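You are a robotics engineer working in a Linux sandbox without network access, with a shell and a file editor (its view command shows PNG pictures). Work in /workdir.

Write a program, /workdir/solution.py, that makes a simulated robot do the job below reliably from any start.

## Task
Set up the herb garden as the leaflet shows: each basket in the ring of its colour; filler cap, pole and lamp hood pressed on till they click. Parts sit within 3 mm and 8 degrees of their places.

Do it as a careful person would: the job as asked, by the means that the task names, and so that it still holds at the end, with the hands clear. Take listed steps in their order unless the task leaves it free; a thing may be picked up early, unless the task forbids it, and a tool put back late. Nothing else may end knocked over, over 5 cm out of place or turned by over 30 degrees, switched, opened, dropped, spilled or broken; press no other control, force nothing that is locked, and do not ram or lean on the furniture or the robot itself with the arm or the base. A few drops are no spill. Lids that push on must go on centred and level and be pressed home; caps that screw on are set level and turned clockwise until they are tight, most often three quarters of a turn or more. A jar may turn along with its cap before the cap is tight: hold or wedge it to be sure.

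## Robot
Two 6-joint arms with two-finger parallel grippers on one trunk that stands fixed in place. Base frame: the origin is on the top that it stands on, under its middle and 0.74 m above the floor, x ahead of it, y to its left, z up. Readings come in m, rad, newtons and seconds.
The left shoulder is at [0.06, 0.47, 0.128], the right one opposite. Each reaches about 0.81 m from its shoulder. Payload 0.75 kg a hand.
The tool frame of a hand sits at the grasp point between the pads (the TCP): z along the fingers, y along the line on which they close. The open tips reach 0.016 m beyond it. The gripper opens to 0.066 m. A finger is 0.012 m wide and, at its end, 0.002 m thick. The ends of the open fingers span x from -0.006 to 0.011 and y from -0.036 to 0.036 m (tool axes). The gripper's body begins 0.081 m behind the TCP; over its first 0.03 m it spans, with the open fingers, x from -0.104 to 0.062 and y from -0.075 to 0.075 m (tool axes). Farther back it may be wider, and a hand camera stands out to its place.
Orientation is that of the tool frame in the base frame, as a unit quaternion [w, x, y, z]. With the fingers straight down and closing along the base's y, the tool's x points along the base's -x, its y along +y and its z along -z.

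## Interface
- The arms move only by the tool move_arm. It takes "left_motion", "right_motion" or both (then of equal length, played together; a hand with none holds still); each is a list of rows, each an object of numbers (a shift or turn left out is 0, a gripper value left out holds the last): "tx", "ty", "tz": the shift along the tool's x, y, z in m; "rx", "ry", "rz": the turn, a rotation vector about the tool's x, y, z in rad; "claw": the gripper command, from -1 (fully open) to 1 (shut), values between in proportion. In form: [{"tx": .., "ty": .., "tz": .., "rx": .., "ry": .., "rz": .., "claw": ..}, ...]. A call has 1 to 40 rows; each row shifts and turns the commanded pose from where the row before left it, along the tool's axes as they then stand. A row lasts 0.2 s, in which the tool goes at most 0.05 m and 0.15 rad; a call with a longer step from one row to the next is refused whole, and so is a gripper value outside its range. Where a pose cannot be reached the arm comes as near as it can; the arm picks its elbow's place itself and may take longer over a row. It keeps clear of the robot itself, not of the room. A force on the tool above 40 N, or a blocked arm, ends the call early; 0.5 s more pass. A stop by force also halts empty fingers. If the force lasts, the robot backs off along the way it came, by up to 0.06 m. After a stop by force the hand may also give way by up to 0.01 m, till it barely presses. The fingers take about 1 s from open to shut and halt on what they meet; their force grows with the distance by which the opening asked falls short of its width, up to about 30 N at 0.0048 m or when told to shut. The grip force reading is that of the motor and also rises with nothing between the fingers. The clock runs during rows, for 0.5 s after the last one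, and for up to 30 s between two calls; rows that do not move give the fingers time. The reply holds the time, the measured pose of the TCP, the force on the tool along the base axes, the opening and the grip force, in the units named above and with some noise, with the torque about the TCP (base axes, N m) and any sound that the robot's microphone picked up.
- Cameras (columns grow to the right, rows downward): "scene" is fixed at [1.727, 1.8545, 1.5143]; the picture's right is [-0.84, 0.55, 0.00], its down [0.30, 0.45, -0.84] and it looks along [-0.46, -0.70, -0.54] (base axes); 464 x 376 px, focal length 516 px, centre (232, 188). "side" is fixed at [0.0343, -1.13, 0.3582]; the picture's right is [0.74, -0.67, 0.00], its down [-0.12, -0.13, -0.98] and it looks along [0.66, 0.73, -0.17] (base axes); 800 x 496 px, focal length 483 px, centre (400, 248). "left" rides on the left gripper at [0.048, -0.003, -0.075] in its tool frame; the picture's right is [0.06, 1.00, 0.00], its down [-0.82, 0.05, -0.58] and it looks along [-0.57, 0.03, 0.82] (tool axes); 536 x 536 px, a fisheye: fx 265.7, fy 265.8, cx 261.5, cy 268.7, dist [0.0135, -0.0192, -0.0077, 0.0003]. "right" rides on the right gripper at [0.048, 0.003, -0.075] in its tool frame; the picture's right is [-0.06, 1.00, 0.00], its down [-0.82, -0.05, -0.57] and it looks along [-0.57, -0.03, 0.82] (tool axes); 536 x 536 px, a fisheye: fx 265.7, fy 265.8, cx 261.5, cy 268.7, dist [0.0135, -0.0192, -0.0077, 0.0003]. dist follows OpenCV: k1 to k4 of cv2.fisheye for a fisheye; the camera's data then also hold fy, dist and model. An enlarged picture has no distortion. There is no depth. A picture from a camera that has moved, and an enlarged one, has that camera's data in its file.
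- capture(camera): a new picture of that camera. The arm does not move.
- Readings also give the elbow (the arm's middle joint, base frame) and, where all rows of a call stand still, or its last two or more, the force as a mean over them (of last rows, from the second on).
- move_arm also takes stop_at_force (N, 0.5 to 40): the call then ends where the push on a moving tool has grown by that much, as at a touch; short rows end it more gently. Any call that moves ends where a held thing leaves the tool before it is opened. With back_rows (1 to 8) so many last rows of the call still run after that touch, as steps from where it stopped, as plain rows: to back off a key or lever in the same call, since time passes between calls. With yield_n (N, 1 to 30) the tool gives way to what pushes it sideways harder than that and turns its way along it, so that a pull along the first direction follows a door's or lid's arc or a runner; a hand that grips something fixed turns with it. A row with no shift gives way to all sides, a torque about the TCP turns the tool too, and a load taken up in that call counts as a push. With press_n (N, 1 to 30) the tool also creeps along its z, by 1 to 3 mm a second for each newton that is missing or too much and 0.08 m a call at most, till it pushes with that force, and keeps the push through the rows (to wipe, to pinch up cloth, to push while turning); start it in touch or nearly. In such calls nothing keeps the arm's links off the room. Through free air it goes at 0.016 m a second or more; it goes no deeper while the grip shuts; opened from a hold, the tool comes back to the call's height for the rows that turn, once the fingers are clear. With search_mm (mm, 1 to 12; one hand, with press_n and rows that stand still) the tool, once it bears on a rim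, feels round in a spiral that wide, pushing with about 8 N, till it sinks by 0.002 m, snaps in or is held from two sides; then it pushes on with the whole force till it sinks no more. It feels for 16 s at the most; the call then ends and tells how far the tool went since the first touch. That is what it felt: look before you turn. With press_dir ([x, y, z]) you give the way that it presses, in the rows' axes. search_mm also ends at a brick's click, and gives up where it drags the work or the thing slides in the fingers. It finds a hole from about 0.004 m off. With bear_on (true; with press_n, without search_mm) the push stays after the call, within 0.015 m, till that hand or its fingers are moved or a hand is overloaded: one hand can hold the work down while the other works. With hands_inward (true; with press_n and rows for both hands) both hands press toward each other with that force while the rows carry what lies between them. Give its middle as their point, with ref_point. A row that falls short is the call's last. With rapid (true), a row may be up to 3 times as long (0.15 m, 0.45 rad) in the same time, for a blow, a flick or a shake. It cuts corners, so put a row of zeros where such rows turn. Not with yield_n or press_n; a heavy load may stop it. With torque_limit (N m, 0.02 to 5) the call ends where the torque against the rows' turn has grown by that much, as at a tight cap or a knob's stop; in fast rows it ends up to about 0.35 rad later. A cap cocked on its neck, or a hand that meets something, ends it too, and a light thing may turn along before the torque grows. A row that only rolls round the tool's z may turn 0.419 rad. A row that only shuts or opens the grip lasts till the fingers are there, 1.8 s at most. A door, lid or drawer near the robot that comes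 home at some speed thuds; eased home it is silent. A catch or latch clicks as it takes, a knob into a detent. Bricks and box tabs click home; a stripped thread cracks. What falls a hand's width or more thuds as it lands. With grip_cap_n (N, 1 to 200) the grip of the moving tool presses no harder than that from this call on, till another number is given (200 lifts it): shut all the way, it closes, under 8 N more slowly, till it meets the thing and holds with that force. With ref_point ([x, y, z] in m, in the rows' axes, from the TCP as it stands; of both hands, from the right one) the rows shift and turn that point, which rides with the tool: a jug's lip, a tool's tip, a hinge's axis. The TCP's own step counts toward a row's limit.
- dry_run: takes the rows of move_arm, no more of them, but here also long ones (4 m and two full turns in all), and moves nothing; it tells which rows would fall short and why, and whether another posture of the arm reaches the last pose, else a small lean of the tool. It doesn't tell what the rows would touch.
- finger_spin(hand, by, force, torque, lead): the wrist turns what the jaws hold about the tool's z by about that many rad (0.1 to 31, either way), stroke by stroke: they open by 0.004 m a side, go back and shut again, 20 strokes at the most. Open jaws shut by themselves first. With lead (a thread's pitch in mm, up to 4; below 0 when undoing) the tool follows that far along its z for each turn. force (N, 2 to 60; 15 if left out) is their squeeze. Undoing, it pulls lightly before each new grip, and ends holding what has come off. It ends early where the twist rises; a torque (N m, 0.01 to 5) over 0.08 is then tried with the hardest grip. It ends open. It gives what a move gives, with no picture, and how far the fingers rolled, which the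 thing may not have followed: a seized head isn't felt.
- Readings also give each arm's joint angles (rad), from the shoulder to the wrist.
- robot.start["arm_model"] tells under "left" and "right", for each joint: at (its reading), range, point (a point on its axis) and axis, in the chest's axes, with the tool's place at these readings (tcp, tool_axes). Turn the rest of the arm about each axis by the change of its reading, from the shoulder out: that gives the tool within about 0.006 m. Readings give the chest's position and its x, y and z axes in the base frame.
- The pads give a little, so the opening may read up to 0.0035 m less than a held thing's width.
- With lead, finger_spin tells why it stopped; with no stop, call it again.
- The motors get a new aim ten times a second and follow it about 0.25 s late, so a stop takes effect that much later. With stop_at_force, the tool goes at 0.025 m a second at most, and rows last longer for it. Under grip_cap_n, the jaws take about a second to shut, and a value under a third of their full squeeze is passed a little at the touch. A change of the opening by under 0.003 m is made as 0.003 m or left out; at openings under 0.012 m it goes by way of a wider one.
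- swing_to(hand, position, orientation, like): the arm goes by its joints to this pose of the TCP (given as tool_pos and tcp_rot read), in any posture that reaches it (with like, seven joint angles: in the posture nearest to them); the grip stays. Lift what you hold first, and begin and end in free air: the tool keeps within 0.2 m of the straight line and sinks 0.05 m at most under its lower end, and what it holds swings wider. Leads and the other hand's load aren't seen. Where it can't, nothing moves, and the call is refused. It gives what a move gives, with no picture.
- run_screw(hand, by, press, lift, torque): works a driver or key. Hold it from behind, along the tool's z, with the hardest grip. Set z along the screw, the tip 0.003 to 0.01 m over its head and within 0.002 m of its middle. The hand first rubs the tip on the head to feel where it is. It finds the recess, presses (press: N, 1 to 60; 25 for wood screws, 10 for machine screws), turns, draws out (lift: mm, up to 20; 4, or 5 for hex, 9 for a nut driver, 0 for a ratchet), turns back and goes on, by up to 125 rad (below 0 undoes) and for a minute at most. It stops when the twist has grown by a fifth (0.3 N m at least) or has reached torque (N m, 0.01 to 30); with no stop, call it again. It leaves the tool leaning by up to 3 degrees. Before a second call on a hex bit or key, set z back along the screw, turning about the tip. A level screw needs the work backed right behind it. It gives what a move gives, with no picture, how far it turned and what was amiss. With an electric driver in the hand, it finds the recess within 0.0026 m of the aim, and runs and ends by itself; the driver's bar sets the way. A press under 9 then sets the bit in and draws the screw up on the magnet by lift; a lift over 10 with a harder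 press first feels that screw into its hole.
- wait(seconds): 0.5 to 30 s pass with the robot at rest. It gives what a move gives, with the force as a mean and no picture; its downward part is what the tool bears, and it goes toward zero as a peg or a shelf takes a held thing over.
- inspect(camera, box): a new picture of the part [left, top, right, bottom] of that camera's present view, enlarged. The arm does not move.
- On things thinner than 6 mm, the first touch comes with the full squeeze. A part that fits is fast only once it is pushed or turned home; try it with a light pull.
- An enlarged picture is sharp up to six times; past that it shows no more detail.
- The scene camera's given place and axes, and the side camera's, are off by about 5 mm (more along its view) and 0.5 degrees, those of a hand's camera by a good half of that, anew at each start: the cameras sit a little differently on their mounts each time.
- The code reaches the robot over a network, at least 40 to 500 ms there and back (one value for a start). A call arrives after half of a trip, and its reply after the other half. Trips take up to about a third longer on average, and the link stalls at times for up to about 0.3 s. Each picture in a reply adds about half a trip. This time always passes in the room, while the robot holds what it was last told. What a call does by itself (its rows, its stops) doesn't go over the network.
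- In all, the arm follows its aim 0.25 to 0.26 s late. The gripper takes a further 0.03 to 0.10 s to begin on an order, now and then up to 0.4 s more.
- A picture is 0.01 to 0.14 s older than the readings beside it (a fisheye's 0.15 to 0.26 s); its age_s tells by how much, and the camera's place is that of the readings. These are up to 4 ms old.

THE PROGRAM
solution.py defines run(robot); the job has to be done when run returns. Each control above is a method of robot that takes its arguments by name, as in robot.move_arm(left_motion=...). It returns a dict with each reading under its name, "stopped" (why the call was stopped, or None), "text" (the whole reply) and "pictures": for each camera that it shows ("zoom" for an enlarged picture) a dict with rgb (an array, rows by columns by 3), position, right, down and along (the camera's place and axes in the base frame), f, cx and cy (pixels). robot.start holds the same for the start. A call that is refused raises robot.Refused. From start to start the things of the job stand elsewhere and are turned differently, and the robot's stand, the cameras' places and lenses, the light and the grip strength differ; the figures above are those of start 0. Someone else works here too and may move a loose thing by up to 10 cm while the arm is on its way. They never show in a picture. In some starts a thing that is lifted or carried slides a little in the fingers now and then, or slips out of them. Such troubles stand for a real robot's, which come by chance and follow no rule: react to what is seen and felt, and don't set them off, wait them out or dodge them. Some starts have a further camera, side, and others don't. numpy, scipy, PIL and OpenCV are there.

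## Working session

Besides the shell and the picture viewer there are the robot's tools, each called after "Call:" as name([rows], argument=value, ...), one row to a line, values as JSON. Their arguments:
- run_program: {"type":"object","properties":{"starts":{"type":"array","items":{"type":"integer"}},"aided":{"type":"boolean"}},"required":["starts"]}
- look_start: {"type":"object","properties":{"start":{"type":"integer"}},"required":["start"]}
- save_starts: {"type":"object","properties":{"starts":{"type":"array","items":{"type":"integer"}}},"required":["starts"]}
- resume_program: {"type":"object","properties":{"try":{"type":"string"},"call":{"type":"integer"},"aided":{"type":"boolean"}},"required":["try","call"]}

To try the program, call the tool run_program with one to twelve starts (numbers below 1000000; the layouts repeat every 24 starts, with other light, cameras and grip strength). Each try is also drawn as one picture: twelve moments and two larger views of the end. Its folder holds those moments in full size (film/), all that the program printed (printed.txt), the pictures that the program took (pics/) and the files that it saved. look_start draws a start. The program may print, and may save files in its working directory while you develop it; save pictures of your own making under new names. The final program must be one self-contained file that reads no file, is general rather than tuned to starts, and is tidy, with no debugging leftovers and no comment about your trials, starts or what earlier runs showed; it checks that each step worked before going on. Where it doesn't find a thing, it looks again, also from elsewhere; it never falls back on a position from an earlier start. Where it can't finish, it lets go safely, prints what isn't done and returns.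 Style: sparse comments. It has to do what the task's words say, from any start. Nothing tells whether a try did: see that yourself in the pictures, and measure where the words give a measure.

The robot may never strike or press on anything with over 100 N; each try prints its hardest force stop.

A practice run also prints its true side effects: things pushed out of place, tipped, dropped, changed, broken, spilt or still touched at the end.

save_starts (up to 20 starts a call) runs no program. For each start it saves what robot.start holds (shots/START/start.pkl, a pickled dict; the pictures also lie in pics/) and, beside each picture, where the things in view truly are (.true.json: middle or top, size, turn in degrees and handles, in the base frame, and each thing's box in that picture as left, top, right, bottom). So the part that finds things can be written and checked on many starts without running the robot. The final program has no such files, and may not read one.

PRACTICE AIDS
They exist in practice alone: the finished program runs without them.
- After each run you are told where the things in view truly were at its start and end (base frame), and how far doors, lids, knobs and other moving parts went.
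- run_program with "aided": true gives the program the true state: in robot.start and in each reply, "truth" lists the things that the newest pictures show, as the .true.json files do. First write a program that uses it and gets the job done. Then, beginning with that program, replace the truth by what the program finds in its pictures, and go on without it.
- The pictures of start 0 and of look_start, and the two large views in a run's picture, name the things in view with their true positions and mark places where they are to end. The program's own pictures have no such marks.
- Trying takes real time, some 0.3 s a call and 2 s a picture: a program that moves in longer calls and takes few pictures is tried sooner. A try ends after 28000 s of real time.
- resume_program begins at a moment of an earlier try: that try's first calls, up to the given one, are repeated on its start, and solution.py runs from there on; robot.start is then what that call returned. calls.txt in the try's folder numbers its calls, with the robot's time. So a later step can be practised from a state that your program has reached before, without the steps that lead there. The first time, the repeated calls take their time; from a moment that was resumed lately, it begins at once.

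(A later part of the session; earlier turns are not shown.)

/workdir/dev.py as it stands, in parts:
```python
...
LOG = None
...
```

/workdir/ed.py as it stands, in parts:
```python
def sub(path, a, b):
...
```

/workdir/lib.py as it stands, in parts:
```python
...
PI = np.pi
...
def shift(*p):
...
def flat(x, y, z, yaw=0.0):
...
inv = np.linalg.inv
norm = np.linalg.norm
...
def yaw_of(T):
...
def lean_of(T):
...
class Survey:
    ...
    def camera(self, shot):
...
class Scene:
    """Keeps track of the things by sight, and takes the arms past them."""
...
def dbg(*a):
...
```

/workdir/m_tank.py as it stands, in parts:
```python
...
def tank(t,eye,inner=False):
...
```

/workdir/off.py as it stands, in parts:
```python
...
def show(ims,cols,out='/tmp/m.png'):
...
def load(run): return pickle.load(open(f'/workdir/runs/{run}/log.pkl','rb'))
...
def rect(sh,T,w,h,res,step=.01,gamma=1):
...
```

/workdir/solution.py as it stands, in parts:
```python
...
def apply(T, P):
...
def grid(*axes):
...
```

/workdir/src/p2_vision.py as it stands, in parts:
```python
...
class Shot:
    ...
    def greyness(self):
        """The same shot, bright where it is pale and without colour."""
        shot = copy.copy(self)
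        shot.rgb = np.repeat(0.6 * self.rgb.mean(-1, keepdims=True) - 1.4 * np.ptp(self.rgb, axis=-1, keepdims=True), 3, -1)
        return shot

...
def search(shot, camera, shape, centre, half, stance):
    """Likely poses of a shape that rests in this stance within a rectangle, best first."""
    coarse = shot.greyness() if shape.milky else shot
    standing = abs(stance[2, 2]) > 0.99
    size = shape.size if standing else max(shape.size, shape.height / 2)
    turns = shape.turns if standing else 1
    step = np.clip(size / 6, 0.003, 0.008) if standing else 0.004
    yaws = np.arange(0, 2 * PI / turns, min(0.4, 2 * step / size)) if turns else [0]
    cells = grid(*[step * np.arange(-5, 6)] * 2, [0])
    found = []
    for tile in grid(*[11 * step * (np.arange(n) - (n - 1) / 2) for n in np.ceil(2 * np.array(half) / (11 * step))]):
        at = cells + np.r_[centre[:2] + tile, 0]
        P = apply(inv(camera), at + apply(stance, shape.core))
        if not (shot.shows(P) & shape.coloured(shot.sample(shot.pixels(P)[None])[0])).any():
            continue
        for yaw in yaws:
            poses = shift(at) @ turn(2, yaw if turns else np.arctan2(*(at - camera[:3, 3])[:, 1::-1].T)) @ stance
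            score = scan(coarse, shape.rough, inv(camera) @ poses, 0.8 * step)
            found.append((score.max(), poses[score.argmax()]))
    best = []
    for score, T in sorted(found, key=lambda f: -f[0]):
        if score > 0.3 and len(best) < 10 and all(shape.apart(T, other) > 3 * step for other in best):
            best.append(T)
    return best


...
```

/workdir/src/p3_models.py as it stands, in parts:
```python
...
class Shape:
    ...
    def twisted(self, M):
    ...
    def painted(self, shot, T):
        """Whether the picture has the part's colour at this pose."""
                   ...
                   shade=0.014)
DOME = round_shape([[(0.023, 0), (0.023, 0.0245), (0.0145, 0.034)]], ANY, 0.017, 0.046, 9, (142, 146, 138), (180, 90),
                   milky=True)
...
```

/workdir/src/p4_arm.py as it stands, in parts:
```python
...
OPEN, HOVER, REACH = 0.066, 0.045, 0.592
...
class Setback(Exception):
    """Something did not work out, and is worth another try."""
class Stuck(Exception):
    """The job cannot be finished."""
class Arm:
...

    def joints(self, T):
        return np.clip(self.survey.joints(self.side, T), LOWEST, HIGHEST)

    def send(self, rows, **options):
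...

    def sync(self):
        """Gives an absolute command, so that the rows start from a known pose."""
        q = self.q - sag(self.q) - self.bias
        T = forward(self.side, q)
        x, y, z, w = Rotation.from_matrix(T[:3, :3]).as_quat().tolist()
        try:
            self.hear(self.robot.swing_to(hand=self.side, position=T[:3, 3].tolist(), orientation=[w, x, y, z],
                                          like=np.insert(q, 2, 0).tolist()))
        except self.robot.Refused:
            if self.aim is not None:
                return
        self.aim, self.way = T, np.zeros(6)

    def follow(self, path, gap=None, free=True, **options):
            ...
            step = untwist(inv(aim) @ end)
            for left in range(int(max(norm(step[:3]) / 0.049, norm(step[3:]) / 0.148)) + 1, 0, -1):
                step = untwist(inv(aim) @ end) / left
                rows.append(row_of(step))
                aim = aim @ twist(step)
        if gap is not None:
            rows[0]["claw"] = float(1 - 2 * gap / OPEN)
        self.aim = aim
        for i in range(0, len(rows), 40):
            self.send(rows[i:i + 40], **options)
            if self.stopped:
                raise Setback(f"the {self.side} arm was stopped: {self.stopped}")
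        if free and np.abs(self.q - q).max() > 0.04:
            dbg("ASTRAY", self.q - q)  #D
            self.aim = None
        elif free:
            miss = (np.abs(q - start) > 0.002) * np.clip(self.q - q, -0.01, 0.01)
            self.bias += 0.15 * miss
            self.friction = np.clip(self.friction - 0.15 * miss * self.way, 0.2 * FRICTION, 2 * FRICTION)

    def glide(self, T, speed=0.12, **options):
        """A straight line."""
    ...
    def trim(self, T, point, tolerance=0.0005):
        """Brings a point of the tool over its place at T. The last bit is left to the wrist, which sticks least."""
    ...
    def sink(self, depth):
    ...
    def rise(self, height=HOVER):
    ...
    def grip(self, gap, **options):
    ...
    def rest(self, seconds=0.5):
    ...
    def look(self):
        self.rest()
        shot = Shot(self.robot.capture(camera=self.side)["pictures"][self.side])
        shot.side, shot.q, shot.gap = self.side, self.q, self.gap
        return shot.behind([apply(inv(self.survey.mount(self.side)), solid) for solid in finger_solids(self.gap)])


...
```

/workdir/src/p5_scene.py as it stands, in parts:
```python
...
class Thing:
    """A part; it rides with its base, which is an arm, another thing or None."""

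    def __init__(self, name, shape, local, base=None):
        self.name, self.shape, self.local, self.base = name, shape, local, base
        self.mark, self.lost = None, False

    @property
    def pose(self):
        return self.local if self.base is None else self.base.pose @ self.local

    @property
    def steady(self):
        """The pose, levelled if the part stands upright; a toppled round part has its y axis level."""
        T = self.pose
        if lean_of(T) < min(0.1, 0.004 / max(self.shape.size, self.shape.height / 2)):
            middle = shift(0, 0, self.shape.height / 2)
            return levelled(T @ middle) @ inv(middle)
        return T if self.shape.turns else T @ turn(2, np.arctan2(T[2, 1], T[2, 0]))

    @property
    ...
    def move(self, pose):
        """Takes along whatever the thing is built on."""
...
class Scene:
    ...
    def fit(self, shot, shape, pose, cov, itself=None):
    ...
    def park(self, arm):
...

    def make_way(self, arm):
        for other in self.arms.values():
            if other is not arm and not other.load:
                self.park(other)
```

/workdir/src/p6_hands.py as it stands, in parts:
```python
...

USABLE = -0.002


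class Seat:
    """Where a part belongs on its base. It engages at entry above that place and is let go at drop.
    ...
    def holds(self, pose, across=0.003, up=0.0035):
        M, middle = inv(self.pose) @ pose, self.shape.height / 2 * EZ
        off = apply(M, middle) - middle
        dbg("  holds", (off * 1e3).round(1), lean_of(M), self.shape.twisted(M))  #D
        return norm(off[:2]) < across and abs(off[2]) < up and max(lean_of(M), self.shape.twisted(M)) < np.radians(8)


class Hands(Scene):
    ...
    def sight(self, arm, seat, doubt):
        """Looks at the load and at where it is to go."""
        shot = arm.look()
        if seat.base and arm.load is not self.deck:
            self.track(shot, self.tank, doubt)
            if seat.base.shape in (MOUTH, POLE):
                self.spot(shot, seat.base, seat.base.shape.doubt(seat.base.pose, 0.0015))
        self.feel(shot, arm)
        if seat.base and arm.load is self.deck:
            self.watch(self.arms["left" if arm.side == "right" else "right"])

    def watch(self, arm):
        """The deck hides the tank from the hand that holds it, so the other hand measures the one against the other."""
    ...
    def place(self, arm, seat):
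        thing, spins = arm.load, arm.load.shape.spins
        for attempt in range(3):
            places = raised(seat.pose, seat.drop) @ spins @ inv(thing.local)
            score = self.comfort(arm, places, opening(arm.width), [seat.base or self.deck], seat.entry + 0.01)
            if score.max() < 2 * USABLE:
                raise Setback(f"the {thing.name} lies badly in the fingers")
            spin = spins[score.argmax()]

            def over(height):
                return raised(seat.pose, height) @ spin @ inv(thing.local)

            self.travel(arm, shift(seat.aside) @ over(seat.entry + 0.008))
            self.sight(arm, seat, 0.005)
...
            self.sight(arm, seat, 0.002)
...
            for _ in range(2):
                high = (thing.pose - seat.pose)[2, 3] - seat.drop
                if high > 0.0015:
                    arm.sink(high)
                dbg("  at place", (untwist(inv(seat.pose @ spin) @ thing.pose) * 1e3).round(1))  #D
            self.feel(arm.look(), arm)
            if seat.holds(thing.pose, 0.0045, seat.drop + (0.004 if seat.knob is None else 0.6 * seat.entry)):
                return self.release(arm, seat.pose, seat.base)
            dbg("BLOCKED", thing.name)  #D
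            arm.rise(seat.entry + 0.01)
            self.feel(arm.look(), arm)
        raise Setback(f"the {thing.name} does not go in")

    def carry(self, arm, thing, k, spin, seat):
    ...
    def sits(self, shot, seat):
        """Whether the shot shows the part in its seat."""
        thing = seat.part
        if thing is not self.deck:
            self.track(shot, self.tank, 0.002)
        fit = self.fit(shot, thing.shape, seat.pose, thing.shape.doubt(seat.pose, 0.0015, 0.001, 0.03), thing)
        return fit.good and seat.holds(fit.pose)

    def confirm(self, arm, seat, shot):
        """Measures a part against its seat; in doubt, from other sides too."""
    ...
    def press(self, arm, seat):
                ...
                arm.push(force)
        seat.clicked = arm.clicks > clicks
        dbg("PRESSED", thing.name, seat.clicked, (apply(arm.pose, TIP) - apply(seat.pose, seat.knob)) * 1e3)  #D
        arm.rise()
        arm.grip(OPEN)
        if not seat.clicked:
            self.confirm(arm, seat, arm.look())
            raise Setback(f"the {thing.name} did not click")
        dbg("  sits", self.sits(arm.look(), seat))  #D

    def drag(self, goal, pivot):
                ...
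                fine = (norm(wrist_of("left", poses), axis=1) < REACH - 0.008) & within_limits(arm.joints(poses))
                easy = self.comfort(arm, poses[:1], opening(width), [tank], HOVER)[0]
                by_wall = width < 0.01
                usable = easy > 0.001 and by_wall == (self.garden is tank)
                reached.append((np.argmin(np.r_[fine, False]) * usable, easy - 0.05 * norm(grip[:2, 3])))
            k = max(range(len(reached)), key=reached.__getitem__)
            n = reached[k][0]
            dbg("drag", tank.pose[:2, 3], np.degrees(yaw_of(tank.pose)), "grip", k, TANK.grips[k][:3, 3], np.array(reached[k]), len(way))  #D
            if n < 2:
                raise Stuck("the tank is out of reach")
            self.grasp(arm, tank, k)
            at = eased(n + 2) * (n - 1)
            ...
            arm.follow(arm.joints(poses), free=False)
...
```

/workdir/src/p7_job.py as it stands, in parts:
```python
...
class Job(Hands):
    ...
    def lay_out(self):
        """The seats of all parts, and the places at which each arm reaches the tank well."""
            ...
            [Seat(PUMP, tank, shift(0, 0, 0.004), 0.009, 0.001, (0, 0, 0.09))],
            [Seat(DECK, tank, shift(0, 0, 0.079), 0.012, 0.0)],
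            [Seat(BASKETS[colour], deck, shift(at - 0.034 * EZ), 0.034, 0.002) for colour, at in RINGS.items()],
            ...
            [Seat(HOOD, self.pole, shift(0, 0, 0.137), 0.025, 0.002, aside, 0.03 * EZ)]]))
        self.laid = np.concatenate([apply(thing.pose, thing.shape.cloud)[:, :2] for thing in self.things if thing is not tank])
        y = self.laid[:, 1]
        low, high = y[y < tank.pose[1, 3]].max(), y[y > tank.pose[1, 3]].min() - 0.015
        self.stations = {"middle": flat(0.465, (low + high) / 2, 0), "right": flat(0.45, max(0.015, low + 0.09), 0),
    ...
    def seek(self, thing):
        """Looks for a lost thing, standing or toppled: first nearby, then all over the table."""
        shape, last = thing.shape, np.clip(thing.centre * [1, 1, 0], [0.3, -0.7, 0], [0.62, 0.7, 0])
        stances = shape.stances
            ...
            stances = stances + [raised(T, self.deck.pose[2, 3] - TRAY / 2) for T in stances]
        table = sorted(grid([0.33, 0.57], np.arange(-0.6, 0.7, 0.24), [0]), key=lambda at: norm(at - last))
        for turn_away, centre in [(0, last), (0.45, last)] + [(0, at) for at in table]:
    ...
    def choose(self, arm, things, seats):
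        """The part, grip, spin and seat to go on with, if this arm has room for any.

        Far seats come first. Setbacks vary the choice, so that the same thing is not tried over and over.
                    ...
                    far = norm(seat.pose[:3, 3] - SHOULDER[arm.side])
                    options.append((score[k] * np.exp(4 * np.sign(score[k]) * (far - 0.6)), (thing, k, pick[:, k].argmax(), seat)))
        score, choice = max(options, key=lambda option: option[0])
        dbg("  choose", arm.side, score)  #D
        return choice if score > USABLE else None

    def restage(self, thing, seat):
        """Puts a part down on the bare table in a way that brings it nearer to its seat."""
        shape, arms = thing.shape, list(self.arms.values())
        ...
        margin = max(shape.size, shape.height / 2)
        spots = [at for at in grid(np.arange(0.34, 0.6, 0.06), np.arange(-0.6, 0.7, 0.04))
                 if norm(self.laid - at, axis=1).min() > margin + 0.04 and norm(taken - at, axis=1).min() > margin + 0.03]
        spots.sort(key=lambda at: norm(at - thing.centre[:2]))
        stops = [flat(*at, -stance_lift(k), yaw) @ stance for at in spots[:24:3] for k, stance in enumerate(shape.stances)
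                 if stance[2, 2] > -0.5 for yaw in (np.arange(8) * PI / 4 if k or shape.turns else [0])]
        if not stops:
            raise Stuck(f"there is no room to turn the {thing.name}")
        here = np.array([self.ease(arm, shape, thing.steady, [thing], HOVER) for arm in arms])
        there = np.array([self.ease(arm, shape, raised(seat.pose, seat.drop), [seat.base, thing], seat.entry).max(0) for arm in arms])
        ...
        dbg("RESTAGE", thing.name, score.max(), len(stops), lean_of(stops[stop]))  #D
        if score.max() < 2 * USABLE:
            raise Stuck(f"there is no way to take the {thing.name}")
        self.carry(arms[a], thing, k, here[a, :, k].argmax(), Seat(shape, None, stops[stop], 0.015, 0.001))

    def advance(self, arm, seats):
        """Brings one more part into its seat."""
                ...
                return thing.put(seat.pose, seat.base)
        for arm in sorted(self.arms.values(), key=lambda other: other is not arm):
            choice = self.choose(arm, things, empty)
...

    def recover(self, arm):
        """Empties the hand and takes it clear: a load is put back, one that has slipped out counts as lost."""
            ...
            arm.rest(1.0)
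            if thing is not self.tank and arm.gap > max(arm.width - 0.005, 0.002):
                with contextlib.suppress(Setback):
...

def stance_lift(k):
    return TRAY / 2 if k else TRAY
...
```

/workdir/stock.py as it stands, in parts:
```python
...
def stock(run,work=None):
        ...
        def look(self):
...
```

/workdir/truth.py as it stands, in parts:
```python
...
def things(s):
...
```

```bash
cd /workdir && export OMP_NUM_THREADS=1 && cat > a.py <<'E'
from ed import sub
V,A,S,H,J,M='src/p2_vision.py','src/p4_arm.py','src/p5_scene.py','src/p6_hands.py','src/p7_job.py','src/p3_models.py'
sub(V,'''        shot.rgb = np.repeat(0.6 * self.rgb.mean(-1, keepdims=True) - 1.4 * np.ptp(self.rgb, axis=-1, keepdims=True), 3, -1)
''','''        colour = np.ptp(self.rgb * np.float32([1.07, 0.965, 0.98]), axis=-1)
        shot.rgb = np.dstack([0.3 * self.rgb.mean(-1) - 1.6 * colour] * 3)
''')
sub(V,'bright where it is pale and without colour','bright where it is pale and of a cool grey')
sub(V,'len(best) < 10','len(best) < 14')
sub(M,'[[(0.023, 0), (0.023, 0.0245), (0.0145, 0.034)]]','[[(0.0232, 0), (0.0232, 0.0245), (0.0147, 0.034)]]')
sub(A,'''    def joints(self, T):
        return np.clip''','''    @property
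    def holding(self):
        return self.gap > 0.4 * self.width

    def joints(self, T):
        return np.clip''')
sub(A,'''        for i in range(0, len(rows), 40):
            self.send(rows[i:i + 40], **options)
''','''        for i in range(0, len(rows), 40):
            self.check()
            self.send(rows[i:i + 40], **options)
''')
sub(A,'''    def sync(self):''','''    def check(self):
        if self.load and not self.holding:
            raise Setback(f"the {self.load.name} has slipped out")

    def sync(self):''')
sub(A,'''        self.rest()
        shot =''','''        self.rest()
        self.check()
        shot =''')
sub(H,'''        return norm(off[:2]) < across and abs(off[2]) < up and max(lean_of(M), self.shape.twisted(M)) < np.radians(8)
''','''        askew = max(lean_of(M), self.shape.twisted(M)) > min(np.radians(8), 1.5 * up / self.shape.size)
        return norm(off[:2]) < across and abs(off[2]) < up and not askew
''')
sub(H,'''            arm.glide(over(seat.entry + 0.008), 0.06)
            self.sight(arm, seat, 0.002)
            arm.trim(over(seat.entry + 0.008), thing.local[:3, 3])
''','''            arm.glide(over(seat.entry + 0.011), 0.06)
            self.sight(arm, seat, 0.002)
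            arm.trim(over(seat.entry + 0.011), thing.local[:3, 3], 0.0015)
            arm.sink(max(0.002, (thing.pose - seat.pose)[2, 3] - seat.entry - 0.005))
            arm.trim(over(seat.entry + 0.005), thing.local[:3, 3])
''')
sub(H,'seat.drop + (0.004 if seat.knob is None else 0.6 * seat.entry))','max(seat.drop + 0.004, 0.5 * seat.entry))')
sub(H,'''        return fit.good and seat.holds(fit.pose)''','''        return fit.good and seat.holds(fit.pose) and (thing.shape.milky or thing.shape.painted(shot, fit.T))''')
sub(H,'''        dbg("  sits", self.sits(arm.look(), seat))  #D
''','')
sub(H,'''            if n < 2:
                raise Stuck("the tank is out of reach")
''','''            if n < 2 and len(way) < 8:
                return
            if n < 2:
                raise Stuck("the tank is out of reach")
''')
sub(J,'shift(0, 0, 0.079), 0.012, 0.0)','shift(0, 0, 0.079), 0.009, 0.0)')
sub(J,'''        """The part, grip, spin and seat to go on with, if this arm has room for any.
''','''        """The best way for this arm to bring a part to its seat, and its score.
''')
sub(J,'''(thing, k, pick[:, k].argmax(), seat)))
        score, choice = max(options, key=lambda option: option[0])
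        dbg("  choose", arm.side, score)  #D
        return choice if score > USABLE else None
''','''(arm, thing, k, pick[:, k].argmax(), seat)))
        dbg("  choose", arm.side, best_of(options)[0])  #D
        return best_of(options)
''')
sub(J,'''"""Puts a part down on the bare table in a way that brings it nearer to its seat."""''','''"""The best way to put a part down on the bare table for a better grip, and its score."""''')
sub(J,'''            raise Stuck(f"there is no room to turn the {thing.name}")
''','''            return -1.0, None
''')
sub(J,'''        if score.max() < 2 * USABLE:
            raise Stuck(f"there is no way to take the {thing.name}")
        self.carry(arms[a], thing, k, here[a, :, k].argmax(), Seat(shape, None, stops[stop], 0.015, 0.001))
''','''        return score.max() - 0.002, (arms[a], thing, k, here[a, :, k].argmax(), Seat(shape, None, stops[stop], 0.012, 0.001))
''')
s=open(J).read();a=s.index('        for arm in sorted(self.arms.values(), key=lambda other: other is not arm):');b=s.index('    def recover')
s=s[:a]+'''        options = [self.choose(arm, things, empty)]
        if best_of(options)[0] < ROOMY:
            options.append(self.choose(self.other(arm), things, empty))
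        for thing in things:
            if best_of(options)[0] < ROOMY:
                options.append(self.restage(thing, next(seat for seat in empty if seat.shape is thing.shape)))
        score, choice = best_of(options)
        if score < 2 * USABLE:
            raise Stuck(f"there is no way to take the {things[0].name}")
        arm, thing, _, _, seat = choice
        clicks = arm.clicks
        self.carry(*choice)
        if seat.base:
            seat.part, seat.clicked = thing, arm.clicks > clicks
            if seat.knob is None:
                self.confirm(arm, seat, arm.look())

'''+s[b:];open(J,'w').write(s)
sub(J,'''arm.gap > max(arm.width - 0.005, 0.002):''','''arm.holding:''')
sub(J,'''def stance_lift(k):''','''def best_of(options):
    return max(options, key=lambda option: option[0])


def stance_lift(k):''')
sub(H,'USABLE = -0.002\n','ROOMY, USABLE = 0.001, -0.002\n')
sub(H,'''self.watch(self.arms["left" if arm.side == "right" else "right"])''','''self.watch(self.other(arm))''')
sub(S,'''    def make_way(self, arm):
        for other in self.arms.values():
            if other is not arm and not other.load:
                self.park(other)
''','''    def other(self, arm):
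        return self.arms["left" if arm.side == "right" else "right"]

    def make_way(self, arm):
        if not self.other(arm).load:
            self.park(self.other(arm))
''')
E
python3 a.py && python3 build.py && cat > b2.py <<'E'
from stock import *
import time
for run in ('014_start14','014_start19'):
    m,job,S=stock(run);print(run,[t.name for t in job.things if t.lost],[l[5:].split()[1] for l in m._out if 'found' in l])
    job.lay_out();job.tank.move(job.stations['middle']);m.ECHO=True;t=time.process_time()
    job.carry=lambda arm,thing,k,spin,seat:print('CARRY',arm.side,k,spin,seat.pose[:3,3],np.degrees(yaw_of(seat.pose)),seat.base)
    job.confirm=lambda *a:None;job.arms['left'].look=lambda:None
    job.advance(job.arms['left'],job.seats['pump']);print(time.process_time()-t)
E
python3 b2.py
```

```text
014_start14 [] ['0.97', '0.884', '0.981', '0.843', '0.875', '0.981', '0.981', '0.971', '0.967', '0.931', '1', '0.931', '0.916', '0.913', '0.91', '0.9', '0.946', '0.908']
  56   choose left 0.00615
CARRY left 17 1 [0.465  0.0858 0.004 ] 0.0 <m.Thing object at 0x7f56e1998b90>
0.05538145999999955
014_start19 [] ['0.965', '0.982', '0.989', '0.9', '0.91', '1', '1', '0.981', '0.964', '0.923', '0.738', '0.669', '0.665', '0.988', '0.957', '0.95', '0.911', '0.906', '0.89', '0.958', '0.956']
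  56   choose left -0.00066
  56   choose right -0.697
  56 RESTAGE pump 0.0108 192 0
CARRY left 43 1 [0.46 0.6  0.  ] 0.0 None
3.708224579000003
```

```bash
cd /workdir && export OMP_NUM_THREADS=1 && cat > b2.py <<'E'
from stock import *
ims=[]
for run in ('014_start14','014_start19','014_start12'):
    def quick(m): m.Scene.discover=lambda *a,**k:[]
    m,job,S=stock(run,quick)
    for s,y in ((S[7],.55),(S[0],-.5)):
        ims.append(off.rect(s,inv(job.survey.camera(s))@flat(.5,y,0,-PI/2),.9,.6,.0015,step=.1))
off.show(ims,2)
E
python3 b2.py
```

```text
(no output)
```

View /tmp/m.png

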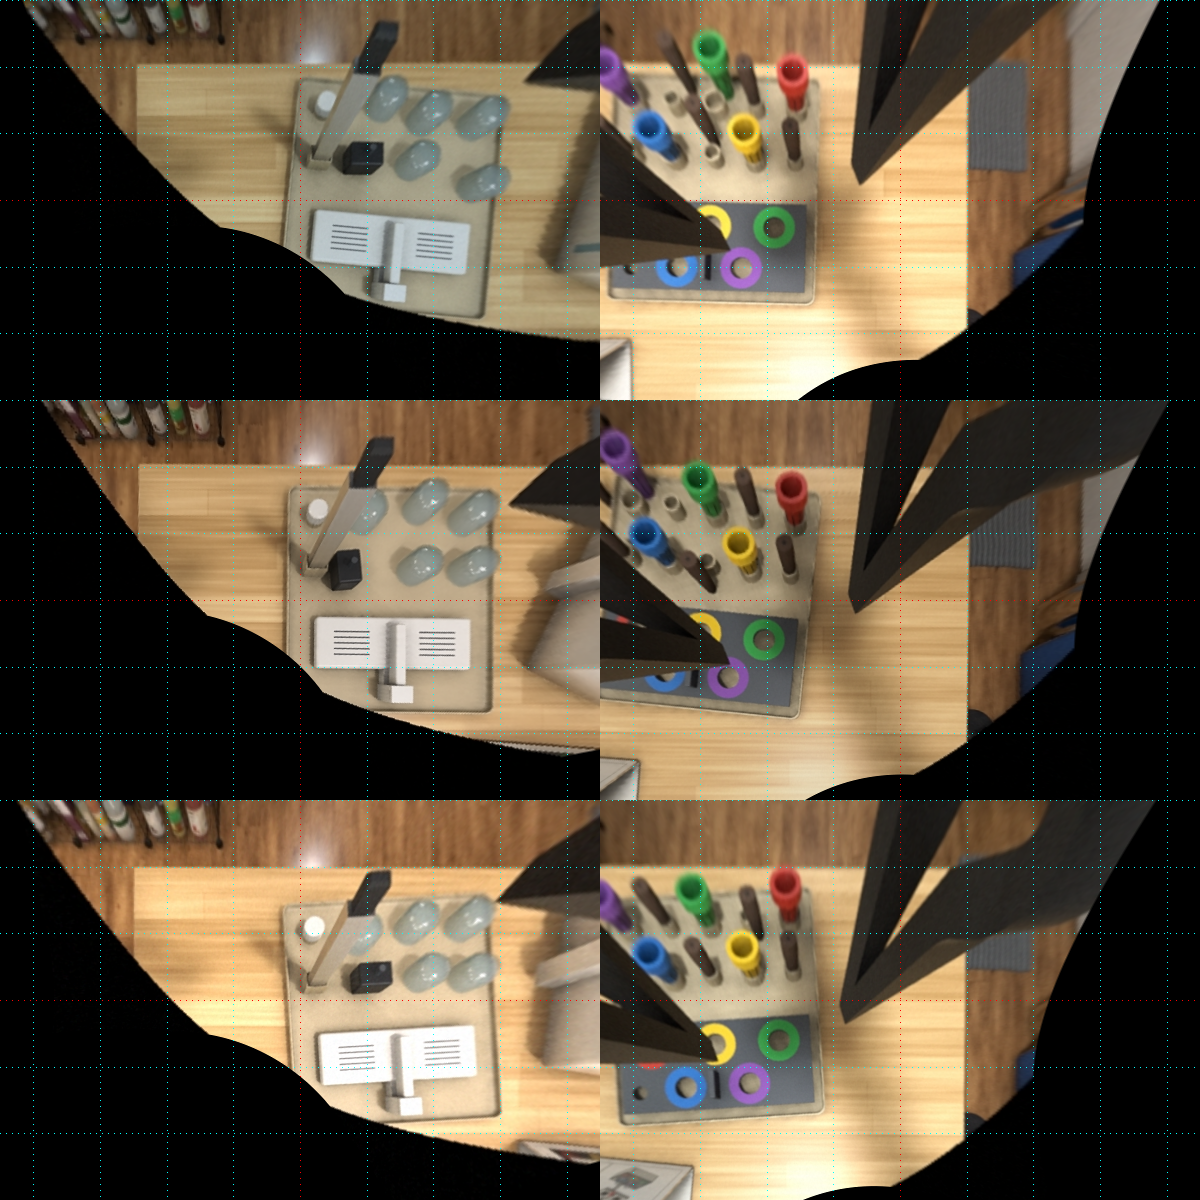

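```bash
cd /workdir && export OMP_NUM_THREADS=1 && cat > a.py <<'E'
from ed import sub
V,A,S,H,J,M='src/p2_vision.py','src/p4_arm.py','src/p5_scene.py','src/p6_hands.py','src/p7_job.py','src/p3_models.py'
sub(J,'''        self.laid = np.concatenate([apply(thing.pose, thing.shape.cloud)[:, :2] for thing in self.things if thing is not tank])
        y = self.laid[:, 1]
''','''        y = self.trays = np.concatenate([apply(thing.pose, thing.shape.cloud)[:, 1] for thing in self.things if thing is not tank])
''')
sub(J,'''        spots = [at for at in grid(np.arange(0.34, 0.6, 0.06), np.arange(-0.6, 0.7, 0.04))
                 if norm(self.laid - at, axis=1).min() > margin + 0.04 and norm(taken - at, axis=1).min() > margin + 0.03]
''','''        spots = [at for at in grid(np.arange(0.31 + margin, 0.66 - margin, 0.06), np.arange(margin - 0.58, 0.78 - margin, 0.02))
                 if np.abs(self.trays - at[1]).min() > margin + 0.05 and norm(taken - at, axis=1).min() > margin + 0.03]
''')
sub(J,'for at in spots[:24:3]','for at in spots[:30:5]')
sub(J,'np.arange(-0.6, 0.7, 0.24)','np.arange(-0.48, 0.8, 0.24)')
sub(J,'[0.3, -0.7, 0], [0.62, 0.7, 0]','[0.3, -0.55, 0], [0.62, 0.75, 0]')
E
python3 a.py && cat > drops.py <<'E'


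_grasp, _count = Hands.grasp, {}


def _faulty(self, arm, thing, k, spin=0):
    _grasp(self, arm, thing, k, spin)
    kind = thing.name.split()[-1]
    if "rng" not in _count:
        _count["rng"] = np.random.default_rng(int(abs(LOG.start["left_tool_pos"][0]) * 1e4))
    rng = _count["rng"]
    if thing is self.tank or getattr(thing, "dropped", False) or _count.get(kind, 0) >= DROPS.get(kind, 0) or rng.uniform() > CHANCE:
        return
    _count[kind] = _count.get(kind, 0) + 1
    thing.dropped = True
    h = rng.uniform(*HEIGHT)
    arm.rise(h)
    dbg("INJECT", thing.name, h)
    arm.grip(min(OPEN, arm.width + 0.008))
    arm.grip(0, grip_cap_n=thing.shape.squeeze)


Hands.grasp = _faulty
E
python3 build.py dev.py drops.py 'DROPS, CHANCE, HEIGHT = dict(pump=1, deck=1, basket=1, cone=1, dome=1, cap=1, pole=1, hood=1), 0.7, (0.02, 0.05)' && cp solution.py old/015.py && python3 -c "import solution"
```

```text
(no output)
```

Call:
run_program(starts=[5,11,22,23,14,15,18,19], aided=true)

```text
start 5: the program ran to its end; ended at 1559 s after 1000 calls; force stops 0; side effects: none; picture: runs/015_start5/film.png
truly, at the start (base frame, m): herb garden tank middle [0.478, 0.076, 0.038], turned -8.0 degrees; water pump middle [0.527, 0.431, 0.025], turned 93.0 degrees; grow deck middle [0.405, -0.235, 0.018], turned 95.0 degrees; green seed basket middle [0.61, -0.219, 0.026], turned 95.0 degrees; peat cone middle [0.614, -0.277, 0.029], turned 95.0 degrees; sprouting dome middle [0.621, 0.303, 0.021], turned 179.0 degrees; yellow seed basket middle [0.512, -0.285, 0.026], turned -82.0 degrees; peat cone middle [0.636, -0.164, 0.029], turned -126.0 degrees; sprouting dome middle [0.606, 0.366, 0.021], turned 93.0 degrees; red seed basket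 middle [0.619, -0.335, 0.026], turned 95.0 degrees; peat cone middle [0.544, -0.341, 0.029], turned 95.0 degrees; sprouting dome middle [0.602, 0.44, 0.021], turned 93.0 degrees; purple seed basket middle [0.601, -0.103, 0.026], turned 95.0 degrees; peat cone middle [0.535, -0.225, 0.029], turned 95.0 degrees; sprouting dome middle [0.536, 0.286, 0.021], turned 93.0 degrees; blue seed basket middle [0.561, -0.162, 0.026], turned -173.0 degrees
truly, at the end (base frame, m): herb garden tank middle [0.466, 0.042, 0.038], turned 2.0 degrees; water pump middle [0.466, 0.028, 0.025], turned 2.0 degrees; grow deck middle [0.465, 0.029, 0.081], turned 1.0 degrees; green seed basket middle [0.377, 0.0, 0.067], turned -163.0 degrees; peat cone middle [0.614, -0.277, 0.029], turned 95.0 degrees; sprouting dome middle [0.621, 0.303, 0.021], turned 179.0 degrees; yellow seed basket middle [0.465, 0.0, 0.067], turned -38.0 degrees; peat cone middle [0.509, 0.062, 0.073], turned -89.0 degrees; sprouting dome middle [0.606, 0.366, 0.021], turned 93.0 degrees; red seed basket middle [0.556, 0.004, 0.067], turned 124.0 degrees; peat cone middle [0.544, -0.341, 0.029], turned 95.0 degrees; sprouting dome middle [0.602, 0.44, 0.021], turned 93.0 degrees; purple seed basket middle [0.42, 0.058, 0.067], turned 117.0 degrees; peat cone middle [0.535, -0.225, 0.029], turned 95.0 degrees; sprouting dome middle [0.536, 0.286, 0.021], turned 93.0 degrees; blue seed basket middle [0.51, 0.062, 0.067], turned -162.0 degrees
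Trying again: the tank is not where it was.
Trying again: the pump has slipped out.
Trying again: the blue basket has slipped out.
Trying again: the cone has slipped out.
Trying again: the cone does not sit right.
Stopped: the cone is not to be seen. Not done: cones, domes, filler cap, pole, lamp hood.
cpu 215 calls 1001

start 11: the program ran to its end; ended at 1577 s after 926 calls; force stops 0; side effects: none; picture: runs/015_start11/film.png
truly, at the start (base frame, m): herb garden tank middle [0.475, 0.072, 0.038], turned 171.0 degrees; water pump middle [0.499, 0.486, 0.025], turned -162.0 degrees; grow deck middle [0.412, -0.217, 0.018], turned 90.0 degrees; green seed basket middle [0.617, -0.217, 0.026], turned 90.0 degrees; peat cone middle [0.617, -0.275, 0.029], turned 90.0 degrees; sprouting dome middle [0.604, 0.323, 0.021], turned 90.0 degrees; yellow seed basket middle [0.542, -0.275, 0.026], turned 90.0 degrees; peat cone middle [0.617, -0.159, 0.029], turned 90.0 degrees; sprouting dome middle [0.604, 0.398, 0.021], turned 90.0 degrees; red seed basket middle [0.617, -0.333, 0.026], turned 90.0 degrees; peat cone middle [0.542, -0.333, 0.029], turned 90.0 degrees; sprouting dome middle [0.603, 0.473, 0.021], turned 90.0 degrees; purple seed basket middle [0.617, -0.101, 0.026], turned 90.0 degrees; peat cone middle [0.542, -0.217, 0.029], turned 90.0 degrees; sprouting dome middle [0.529, 0.322, 0.021], turned 90.0 degrees; blue seed basket middle [0.542, -0.159, 0.026], turned 90.0 degrees
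truly, at the end (base frame, m): herb garden tank middle [0.454, 0.041, 0.038], turned 1.0 degrees; water pump middle [0.454, 0.028, 0.025], turned 1.0 degrees; grow deck middle [0.455, 0.028, 0.081], turned 1.0 degrees; green seed basket middle [0.365, -0.001, 0.067], turned 87.0 degrees; peat cone middle [0.617, -0.275, 0.029], turned 90.0 degrees; sprouting dome middle [0.604, 0.323, 0.021], turned 90.0 degrees; yellow seed basket middle [0.455, 0.001, 0.067], turned 83.0 degrees; peat cone middle [0.617, -0.159, 0.029], turned 90.0 degrees; sprouting dome middle [0.604, 0.398, 0.021], turned 90.0 degrees; red seed basket middle [0.546, 0.001, 0.067], turned 98.0 degrees; peat cone middle [0.542, -0.333, 0.029], turned 90.0 degrees; sprouting dome middle [0.603, 0.473, 0.021], turned 90.0 degrees; purple seed basket middle [0.409, 0.056, 0.067], turned 145.0 degrees; peat cone middle [0.542, -0.217, 0.029], turned 90.0 degrees; sprouting dome middle [0.529, 0.322, 0.021], turned 90.0 degrees; blue seed basket middle [0.5, 0.059, 0.067], turned 143.0 degrees
Trying again: the tank is not where it was.
Trying again: the deck has slipped out.
Trying again: the blue basket has slipped out.
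Trying again: the cone does not sit right.
Stopped: the cone is not to be seen. Not done: cones, domes, filler cap, pole, lamp hood.
cpu 208 calls 927

start 22: the program ran to its end; ended at 1328 s after 853 calls; force stops 0; side effects: none; picture: runs/015_start22/film.png
truly, at the start (base frame, m): herb garden tank middle [0.482, 0.1, 0.038], turned 75.0 degrees; water pump middle [0.52, 0.466, 0.025], turned 94.0 degrees; grow deck middle [0.405, -0.225, 0.018], turned 90.0 degrees; green seed basket middle [0.61, -0.225, 0.026], turned 90.0 degrees; peat cone middle [0.61, -0.283, 0.029], turned 90.0 degrees; sprouting dome middle [0.605, 0.326, 0.021], turned 94.0 degrees; yellow seed basket middle [0.535, -0.283, 0.026], turned 90.0 degrees; peat cone middle [0.587, -0.144, 0.029], turned 9.0 degrees; sprouting dome middle [0.6, 0.401, 0.021], turned 94.0 degrees; red seed basket middle [0.64, -0.341, 0.026], turned -64.0 degrees; peat cone middle [0.513, -0.347, 0.029], turned 89.0 degrees; sprouting dome middle [0.591, 0.49, 0.021], turned 3.0 degrees; purple seed basket middle [0.638, -0.112, 0.026], turned 116.0 degrees; peat cone middle [0.535, -0.225, 0.029], turned 90.0 degrees; sprouting dome middle [0.521, 0.321, 0.021], turned -155.0 degrees; blue seed basket middle [0.535, -0.167, 0.026], turned 90.0 degrees
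truly, at the end (base frame, m): herb garden tank middle [0.457, 0.043, 0.038], turned 0.0 degrees; water pump middle [0.457, 0.029, 0.025], turned 0.0 degrees; grow deck middle [0.457, 0.03, 0.081], turned 0.0 degrees; green seed basket middle [0.368, 0.0, 0.067], turned 150.0 degrees; peat cone middle [0.502, 0.059, 0.073], turned 131.0 degrees; sprouting dome middle [0.605, 0.326, 0.021], turned 94.0 degrees; yellow seed basket middle [0.458, 0.003, 0.067], turned 122.0 degrees; peat cone middle [0.587, -0.144, 0.029], turned 9.0 degrees; sprouting dome middle [0.6, 0.401, 0.021], turned 94.0 degrees; red seed basket middle [0.547, 0.001, 0.067], turned -34.0 degrees; peat cone middle [0.513, -0.347, 0.029], turned 89.0 degrees; sprouting dome middle [0.591, 0.49, 0.021], turned 3.0 degrees; purple seed basket middle [0.413, 0.059, 0.067], turned -153.0 degrees; peat cone middle [0.535, -0.225, 0.029], turned 90.0 degrees; sprouting dome middle [0.521, 0.321, 0.021], turned -155.0 degrees; blue seed basket middle [0.503, 0.059, 0.067], turned 161.0 degrees
Trying again: the pump has slipped out.
Trying again: the deck has slipped out.
Trying again: the blue basket has slipped out.
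Trying again: the cone does not sit right.
Stopped: the cone is not to be seen. Not done: cones, domes, filler cap, pole, lamp hood.
cpu 208 calls 854

start 23: the program ran to its end; ended at 1598 s after 1077 calls; force stops 0; side effects: none; picture: runs/015_start23/film.png
truly, at the start (base frame, m): herb garden tank middle [0.528, 0.101, 0.038], turned -68.0 degrees; water pump middle [0.547, 0.479, 0.025], turned -91.0 degrees; grow deck middle [0.405, -0.225, 0.018], turned 90.0 degrees; green seed basket middle [0.61, -0.225, 0.026], turned 90.0 degrees; peat cone middle [0.61, -0.283, 0.029], turned 90.0 degrees; sprouting dome middle [0.61, 0.315, 0.021], turned 90.0 degrees; yellow seed basket middle [0.535, -0.283, 0.026], turned 90.0 degrees; peat cone middle [0.583, -0.176, 0.029], turned 110.0 degrees; sprouting dome middle [0.61, 0.39, 0.021], turned 90.0 degrees; red seed basket middle [0.61, -0.341, 0.026], turned 90.0 degrees; peat cone middle [0.535, -0.341, 0.029], turned 90.0 degrees; sprouting dome middle [0.61, 0.465, 0.021], turned 90.0 degrees; purple seed basket middle [0.61, -0.109, 0.026], turned 90.0 degrees; peat cone middle [0.501, -0.227, 0.029], turned 115.0 degrees; sprouting dome middle [0.535, 0.315, 0.021], turned 90.0 degrees; blue seed basket middle [0.535, -0.167, 0.026], turned 90.0 degrees
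truly, at the end (base frame, m): herb garden tank middle [0.46, 0.04, 0.038], turned 2.0 degrees; water pump middle [0.461, 0.026, 0.025], turned -178.0 degrees; grow deck middle [0.46, 0.027, 0.081], turned 2.0 degrees; green seed basket middle [0.372, -0.003, 0.067], turned 146.0 degrees; peat cone middle [0.61, -0.283, 0.029], turned 90.0 degrees; sprouting dome middle [0.61, 0.315, 0.021], turned 90.0 degrees; yellow seed basket middle [0.461, -0.002, 0.067], turned 78.0 degrees; peat cone middle [0.583, -0.176, 0.029], turned 110.0 degrees; sprouting dome middle [0.61, 0.39, 0.021], turned 90.0 degrees; red seed basket middle [0.551, 0.001, 0.067], turned 116.0 degrees; peat cone middle [0.535, -0.341, 0.029], turned 90.0 degrees; sprouting dome middle [0.61, 0.465, 0.021], turned 90.0 degrees; purple seed basket middle [0.414, 0.054, 0.067], turned 130.0 degrees; peat cone middle [0.501, -0.227, 0.029], turned 115.0 degrees; sprouting dome middle [0.535, 0.315, 0.021], turned 90.0 degrees; blue seed basket middle [0.503, 0.058, 0.067], turned 123.0 degrees
Trying again: the pump has slipped out.
Trying again: the pump is not where it was.
Trying again: the deck has slipped out.
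Trying again: the red basket has slipped out.
Trying again: the cone has slipped out.
Trying again: the cone does not sit right.
Stopped: the cone is not to be seen. Not done: cones, domes, filler cap, pole, lamp hood.
cpu 221 calls 1078

start 14: the program ran to its end; ended at 1481 s after 921 calls; force stops 0; side effects: none; picture: runs/015_start14/film.png
truly, at the start (base frame, m): herb garden tank middle [0.485, 0.064, 0.038], turned 160.0 degrees; water pump middle [0.543, 0.472, 0.025], turned 89.0 degrees; grow deck middle [0.418, -0.221, 0.018], turned 89.0 degrees; green seed basket middle [0.648, -0.239, 0.026], turned 30.0 degrees; peat cone middle [0.622, -0.283, 0.029], turned 89.0 degrees; sprouting dome middle [0.6, 0.302, 0.021], turned 85.0 degrees; yellow seed basket middle [0.547, -0.282, 0.026], turned 89.0 degrees; peat cone middle [0.649, -0.189, 0.029], turned -84.0 degrees; sprouting dome middle [0.608, 0.377, 0.021], turned 85.0 degrees; red seed basket middle [0.62, -0.341, 0.026], turned 89.0 degrees; peat cone middle [0.545, -0.34, 0.029], turned 89.0 degrees; sprouting dome middle [0.628, 0.436, 0.021], turned -97.0 degrees; purple seed basket middle [0.625, -0.109, 0.026], turned 89.0 degrees; peat cone middle [0.572, -0.223, 0.029], turned -121.0 degrees; sprouting dome middle [0.509, 0.302, 0.021], turned 53.0 degrees; blue seed basket middle [0.549, -0.166, 0.026], turned 89.0 degrees
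truly, at the end (base frame, m): herb garden tank middle [0.454, 0.043, 0.038], turned 2.0 degrees; water pump middle [0.454, 0.029, 0.025], turned 2.0 degrees; grow deck middle [0.453, 0.03, 0.081], turned 2.0 degrees; green seed basket middle [0.365, 0.001, 0.067], turned 49.0 degrees; peat cone middle [0.622, -0.283, 0.029], turned 89.0 degrees; sprouting dome middle [0.6, 0.302, 0.021], turned 85.0 degrees; yellow seed basket middle [0.455, 0.003, 0.067], turned 152.0 degrees; peat cone middle [0.649, -0.189, 0.029], turned -84.0 degrees; sprouting dome middle [0.608, 0.377, 0.021], turned 85.0 degrees; red seed basket middle [0.545, 0.004, 0.067], turned 105.0 degrees; peat cone middle [0.545, -0.34, 0.029], turned 89.0 degrees; sprouting dome middle [0.628, 0.436, 0.021], turned -97.0 degrees; purple seed basket middle [0.408, 0.06, 0.067], turned 132.0 degrees; peat cone middle [0.572, -0.223, 0.029], turned -121.0 degrees; sprouting dome middle [0.509, 0.302, 0.021], turned 53.0 degrees; blue seed basket middle [0.498, 0.06, 0.067], turned 130.0 degrees
Trying again: the tank is not where it was.
Trying again: the blue basket has slipped out.
Trying again: the cone has slipped out.
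Trying again: the cone does not sit right.
Stopped: the cone is not to be seen. Not done: cones, domes, filler cap, pole, lamp hood.
cpu 209 calls 922

start 15: the program ran to its end; ended at 1708 s after 1037 calls; force stops 0; side effects: none; picture: runs/015_start15/film.png
truly, at the start (base frame, m): herb garden tank middle [0.514, 0.101, 0.038], turned 96.0 degrees; water pump middle [0.484, 0.47, 0.025], turned -139.0 degrees; grow deck middle [0.415, -0.221, 0.018], turned 91.0 degrees; green seed basket middle [0.62, -0.216, 0.026], turned 91.0 degrees; peat cone middle [0.621, -0.274, 0.029], turned 91.0 degrees; sprouting dome middle [0.592, 0.303, 0.021], turned 91.0 degrees; yellow seed basket middle [0.546, -0.276, 0.026], turned 91.0 degrees; peat cone middle [0.619, -0.158, 0.029], turned 91.0 degrees; sprouting dome middle [0.591, 0.378, 0.021], turned 91.0 degrees; red seed basket middle [0.623, -0.332, 0.026], turned 91.0 degrees; peat cone middle [0.548, -0.334, 0.029], turned 91.0 degrees; sprouting dome middle [0.59, 0.453, 0.021], turned 91.0 degrees; purple seed basket middle [0.645, -0.082, 0.026], turned 18.0 degrees; peat cone middle [0.545, -0.218, 0.029], turned 91.0 degrees; sprouting dome middle [0.528, 0.305, 0.021], turned -162.0 degrees; blue seed basket middle [0.544, -0.16, 0.026], turned 91.0 degrees
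truly, at the end (base frame, m): herb garden tank middle [0.455, 0.052, 0.038], turned 2.0 degrees; water pump middle [0.455, 0.039, 0.025], turned -178.0 degrees; grow deck middle [0.454, 0.038, 0.081], turned 2.0 degrees; green seed basket middle [0.365, 0.006, 0.067], turned 151.0 degrees; peat cone middle [0.543, 0.012, 0.073], turned 121.0 degrees; sprouting dome middle [0.592, 0.303, 0.021], turned 91.0 degrees; yellow seed basket middle [0.455, 0.01, 0.067], turned 106.0 degrees; peat cone middle [0.619, -0.158, 0.029], turned 91.0 degrees; sprouting dome middle [0.591, 0.378, 0.021], turned 91.0 degrees; red seed basket middle [0.544, 0.012, 0.067], turned 136.0 degrees; peat cone middle [0.548, -0.334, 0.029], turned 91.0 degrees; sprouting dome middle [0.59, 0.453, 0.021], turned 91.0 degrees; purple seed basket middle [0.408, 0.066, 0.067], turned 43.0 degrees; peat cone middle [0.545, -0.218, 0.029], turned 91.0 degrees; sprouting dome middle [0.528, 0.305, 0.021], turned -162.0 degrees; blue seed basket middle [0.497, 0.068, 0.067], turned 17.0 degrees
Trying again: the pump has slipped out.
Trying again: the deck has slipped out.
Trying again: the blue basket has slipped out.
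Trying again: the cone has slipped out.
Trying again: the cone does not sit right.
Stopped: the cone is not to be seen. Not done: cones, domes, filler cap, pole, lamp hood.
cpu 238 calls 1038

start 18: the program ran to its end; ended at 1407 s after 930 calls; force stops 0; side effects: none; picture: runs/015_start18/film.png
truly, at the start (base frame, m): herb garden tank middle [0.521, 0.128, 0.038], turned -177.0 degrees; water pump middle [0.533, 0.434, 0.025], turned 94.0 degrees; grow deck middle [0.405, -0.225, 0.018], turned 90.0 degrees; green seed basket middle [0.61, -0.225, 0.026], turned 90.0 degrees; peat cone middle [0.61, -0.283, 0.029], turned 90.0 degrees; sprouting dome middle [0.65, 0.307, 0.021], turned 169.0 degrees; yellow seed basket middle [0.535, -0.283, 0.026], turned 90.0 degrees; peat cone middle [0.61, -0.167, 0.029], turned 90.0 degrees; sprouting dome middle [0.613, 0.37, 0.021], turned 94.0 degrees; red seed basket middle [0.61, -0.341, 0.026], turned 90.0 degrees; peat cone middle [0.496, -0.346, 0.029], turned 65.0 degrees; sprouting dome middle [0.608, 0.445, 0.021], turned 94.0 degrees; purple seed basket middle [0.61, -0.109, 0.026], turned 90.0 degrees; peat cone middle [0.493, -0.219, 0.029], turned -97.0 degrees; sprouting dome middle [0.544, 0.29, 0.021], turned 94.0 degrees; blue seed basket middle [0.535, -0.167, 0.026], turned 90.0 degrees
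truly, at the end (base frame, m): herb garden tank middle [0.46, 0.033, 0.038], turned 0.0 degrees; water pump middle [0.46, 0.019, 0.025], turned 0.0 degrees; grow deck middle [0.461, 0.019, 0.081], turned 0.0 degrees; green seed basket middle [0.371, -0.009, 0.067], turned 87.0 degrees; peat cone middle [0.504, 0.049, 0.073], turned 120.0 degrees; sprouting dome middle [0.65, 0.307, 0.022], turned 169.0 degrees; yellow seed basket middle [0.46, -0.008, 0.067], turned 138.0 degrees; peat cone middle [0.61, -0.167, 0.029], turned 90.0 degrees; sprouting dome middle [0.613, 0.37, 0.021], turned 94.0 degrees; red seed basket middle [0.551, -0.009, 0.067], turned 116.0 degrees; peat cone middle [0.496, -0.346, 0.029], turned 65.0 degrees; sprouting dome middle [0.608, 0.445, 0.021], turned 94.0 degrees; purple seed basket middle [0.416, 0.049, 0.067], turned 176.0 degrees; peat cone middle [0.493, -0.219, 0.029], turned -97.0 degrees; sprouting dome middle [0.544, 0.29, 0.021], turned 94.0 degrees; blue seed basket middle [0.504, 0.049, 0.067], turned 78.0 degrees
Trying again: the deck has slipped out.
Trying again: the red basket has slipped out.
Trying again: the cone does not sit right.
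Stopped: the cone is not to be seen. Not done: cones, domes, filler cap, pole, lamp hood.
cpu 210 calls 931

start 19: the program ran to its end; ended at 1590 s after 985 calls; force stops 0; side effects: none; picture: runs/015_start19/film.png
truly, at the start (base frame, m): herb garden tank middle [0.49, 0.116, 0.038], turned -27.0 degrees; water pump middle [0.528, 0.497, 0.025], turned -175.0 degrees; grow deck middle [0.412, -0.205, 0.018], turned 85.0 degrees; green seed basket middle [0.616, -0.224, 0.026], turned 85.0 degrees; peat cone middle [0.611, -0.282, 0.029], turned 85.0 degrees; sprouting dome middle [0.611, 0.315, 0.021], turned 90.0 degrees; yellow seed basket middle [0.536, -0.275, 0.026], turned 85.0 degrees; peat cone middle [0.639, -0.064, 0.025], turned 98.0 degrees; sprouting dome middle [0.627, 0.383, 0.021], turned -89.0 degrees; red seed basket middle [0.605, -0.339, 0.026], turned 85.0 degrees; peat cone middle [0.531, -0.333, 0.029], turned 85.0 degrees; sprouting dome middle [0.612, 0.465, 0.021], turned 90.0 degrees; purple seed basket middle [0.652, -0.121, 0.026], turned -102.0 degrees; peat cone middle [0.51, -0.217, 0.029], turned -132.0 degrees; sprouting dome middle [0.536, 0.316, 0.021], turned 90.0 degrees; blue seed basket middle [0.547, -0.159, 0.026], turned 85.0 degrees
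truly, at the end (base frame, m): herb garden tank middle [0.456, 0.059, 0.038], turned 2.0 degrees; water pump middle [0.456, 0.045, 0.025], turned -178.0 degrees; grow deck middle [0.456, 0.046, 0.081], turned 2.0 degrees; green seed basket middle [0.368, 0.015, 0.067], turned 145.0 degrees; peat cone middle [0.611, -0.282, 0.029], turned 85.0 degrees; sprouting dome middle [0.611, 0.315, 0.021], turned 90.0 degrees; yellow seed basket middle [0.457, 0.019, 0.067], turned 97.0 degrees; peat cone middle [0.639, -0.064, 0.025], turned 98.0 degrees; sprouting dome middle [0.627, 0.383, 0.021], turned -89.0 degrees; red seed basket middle [0.548, 0.021, 0.067], turned 99.0 degrees; peat cone middle [0.531, -0.333, 0.029], turned 85.0 degrees; sprouting dome middle [0.612, 0.465, 0.021], turned 90.0 degrees; purple seed basket middle [0.411, 0.075, 0.067], turned -81.0 degrees; peat cone middle [0.51, -0.217, 0.029], turned -132.0 degrees; sprouting dome middle [0.536, 0.316, 0.021], turned 90.0 degrees; blue seed basket middle [0.5, 0.077, 0.067], turned 98.0 degrees
Trying again: the pump has slipped out.
Trying again: the deck has slipped out.
Trying again: the blue basket has slipped out.
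Trying again: the cone does not sit right.
Stopped: the cone is not to be seen. Not done: cones, domes, filler cap, pole, lamp hood.
cpu 234 calls 986
```

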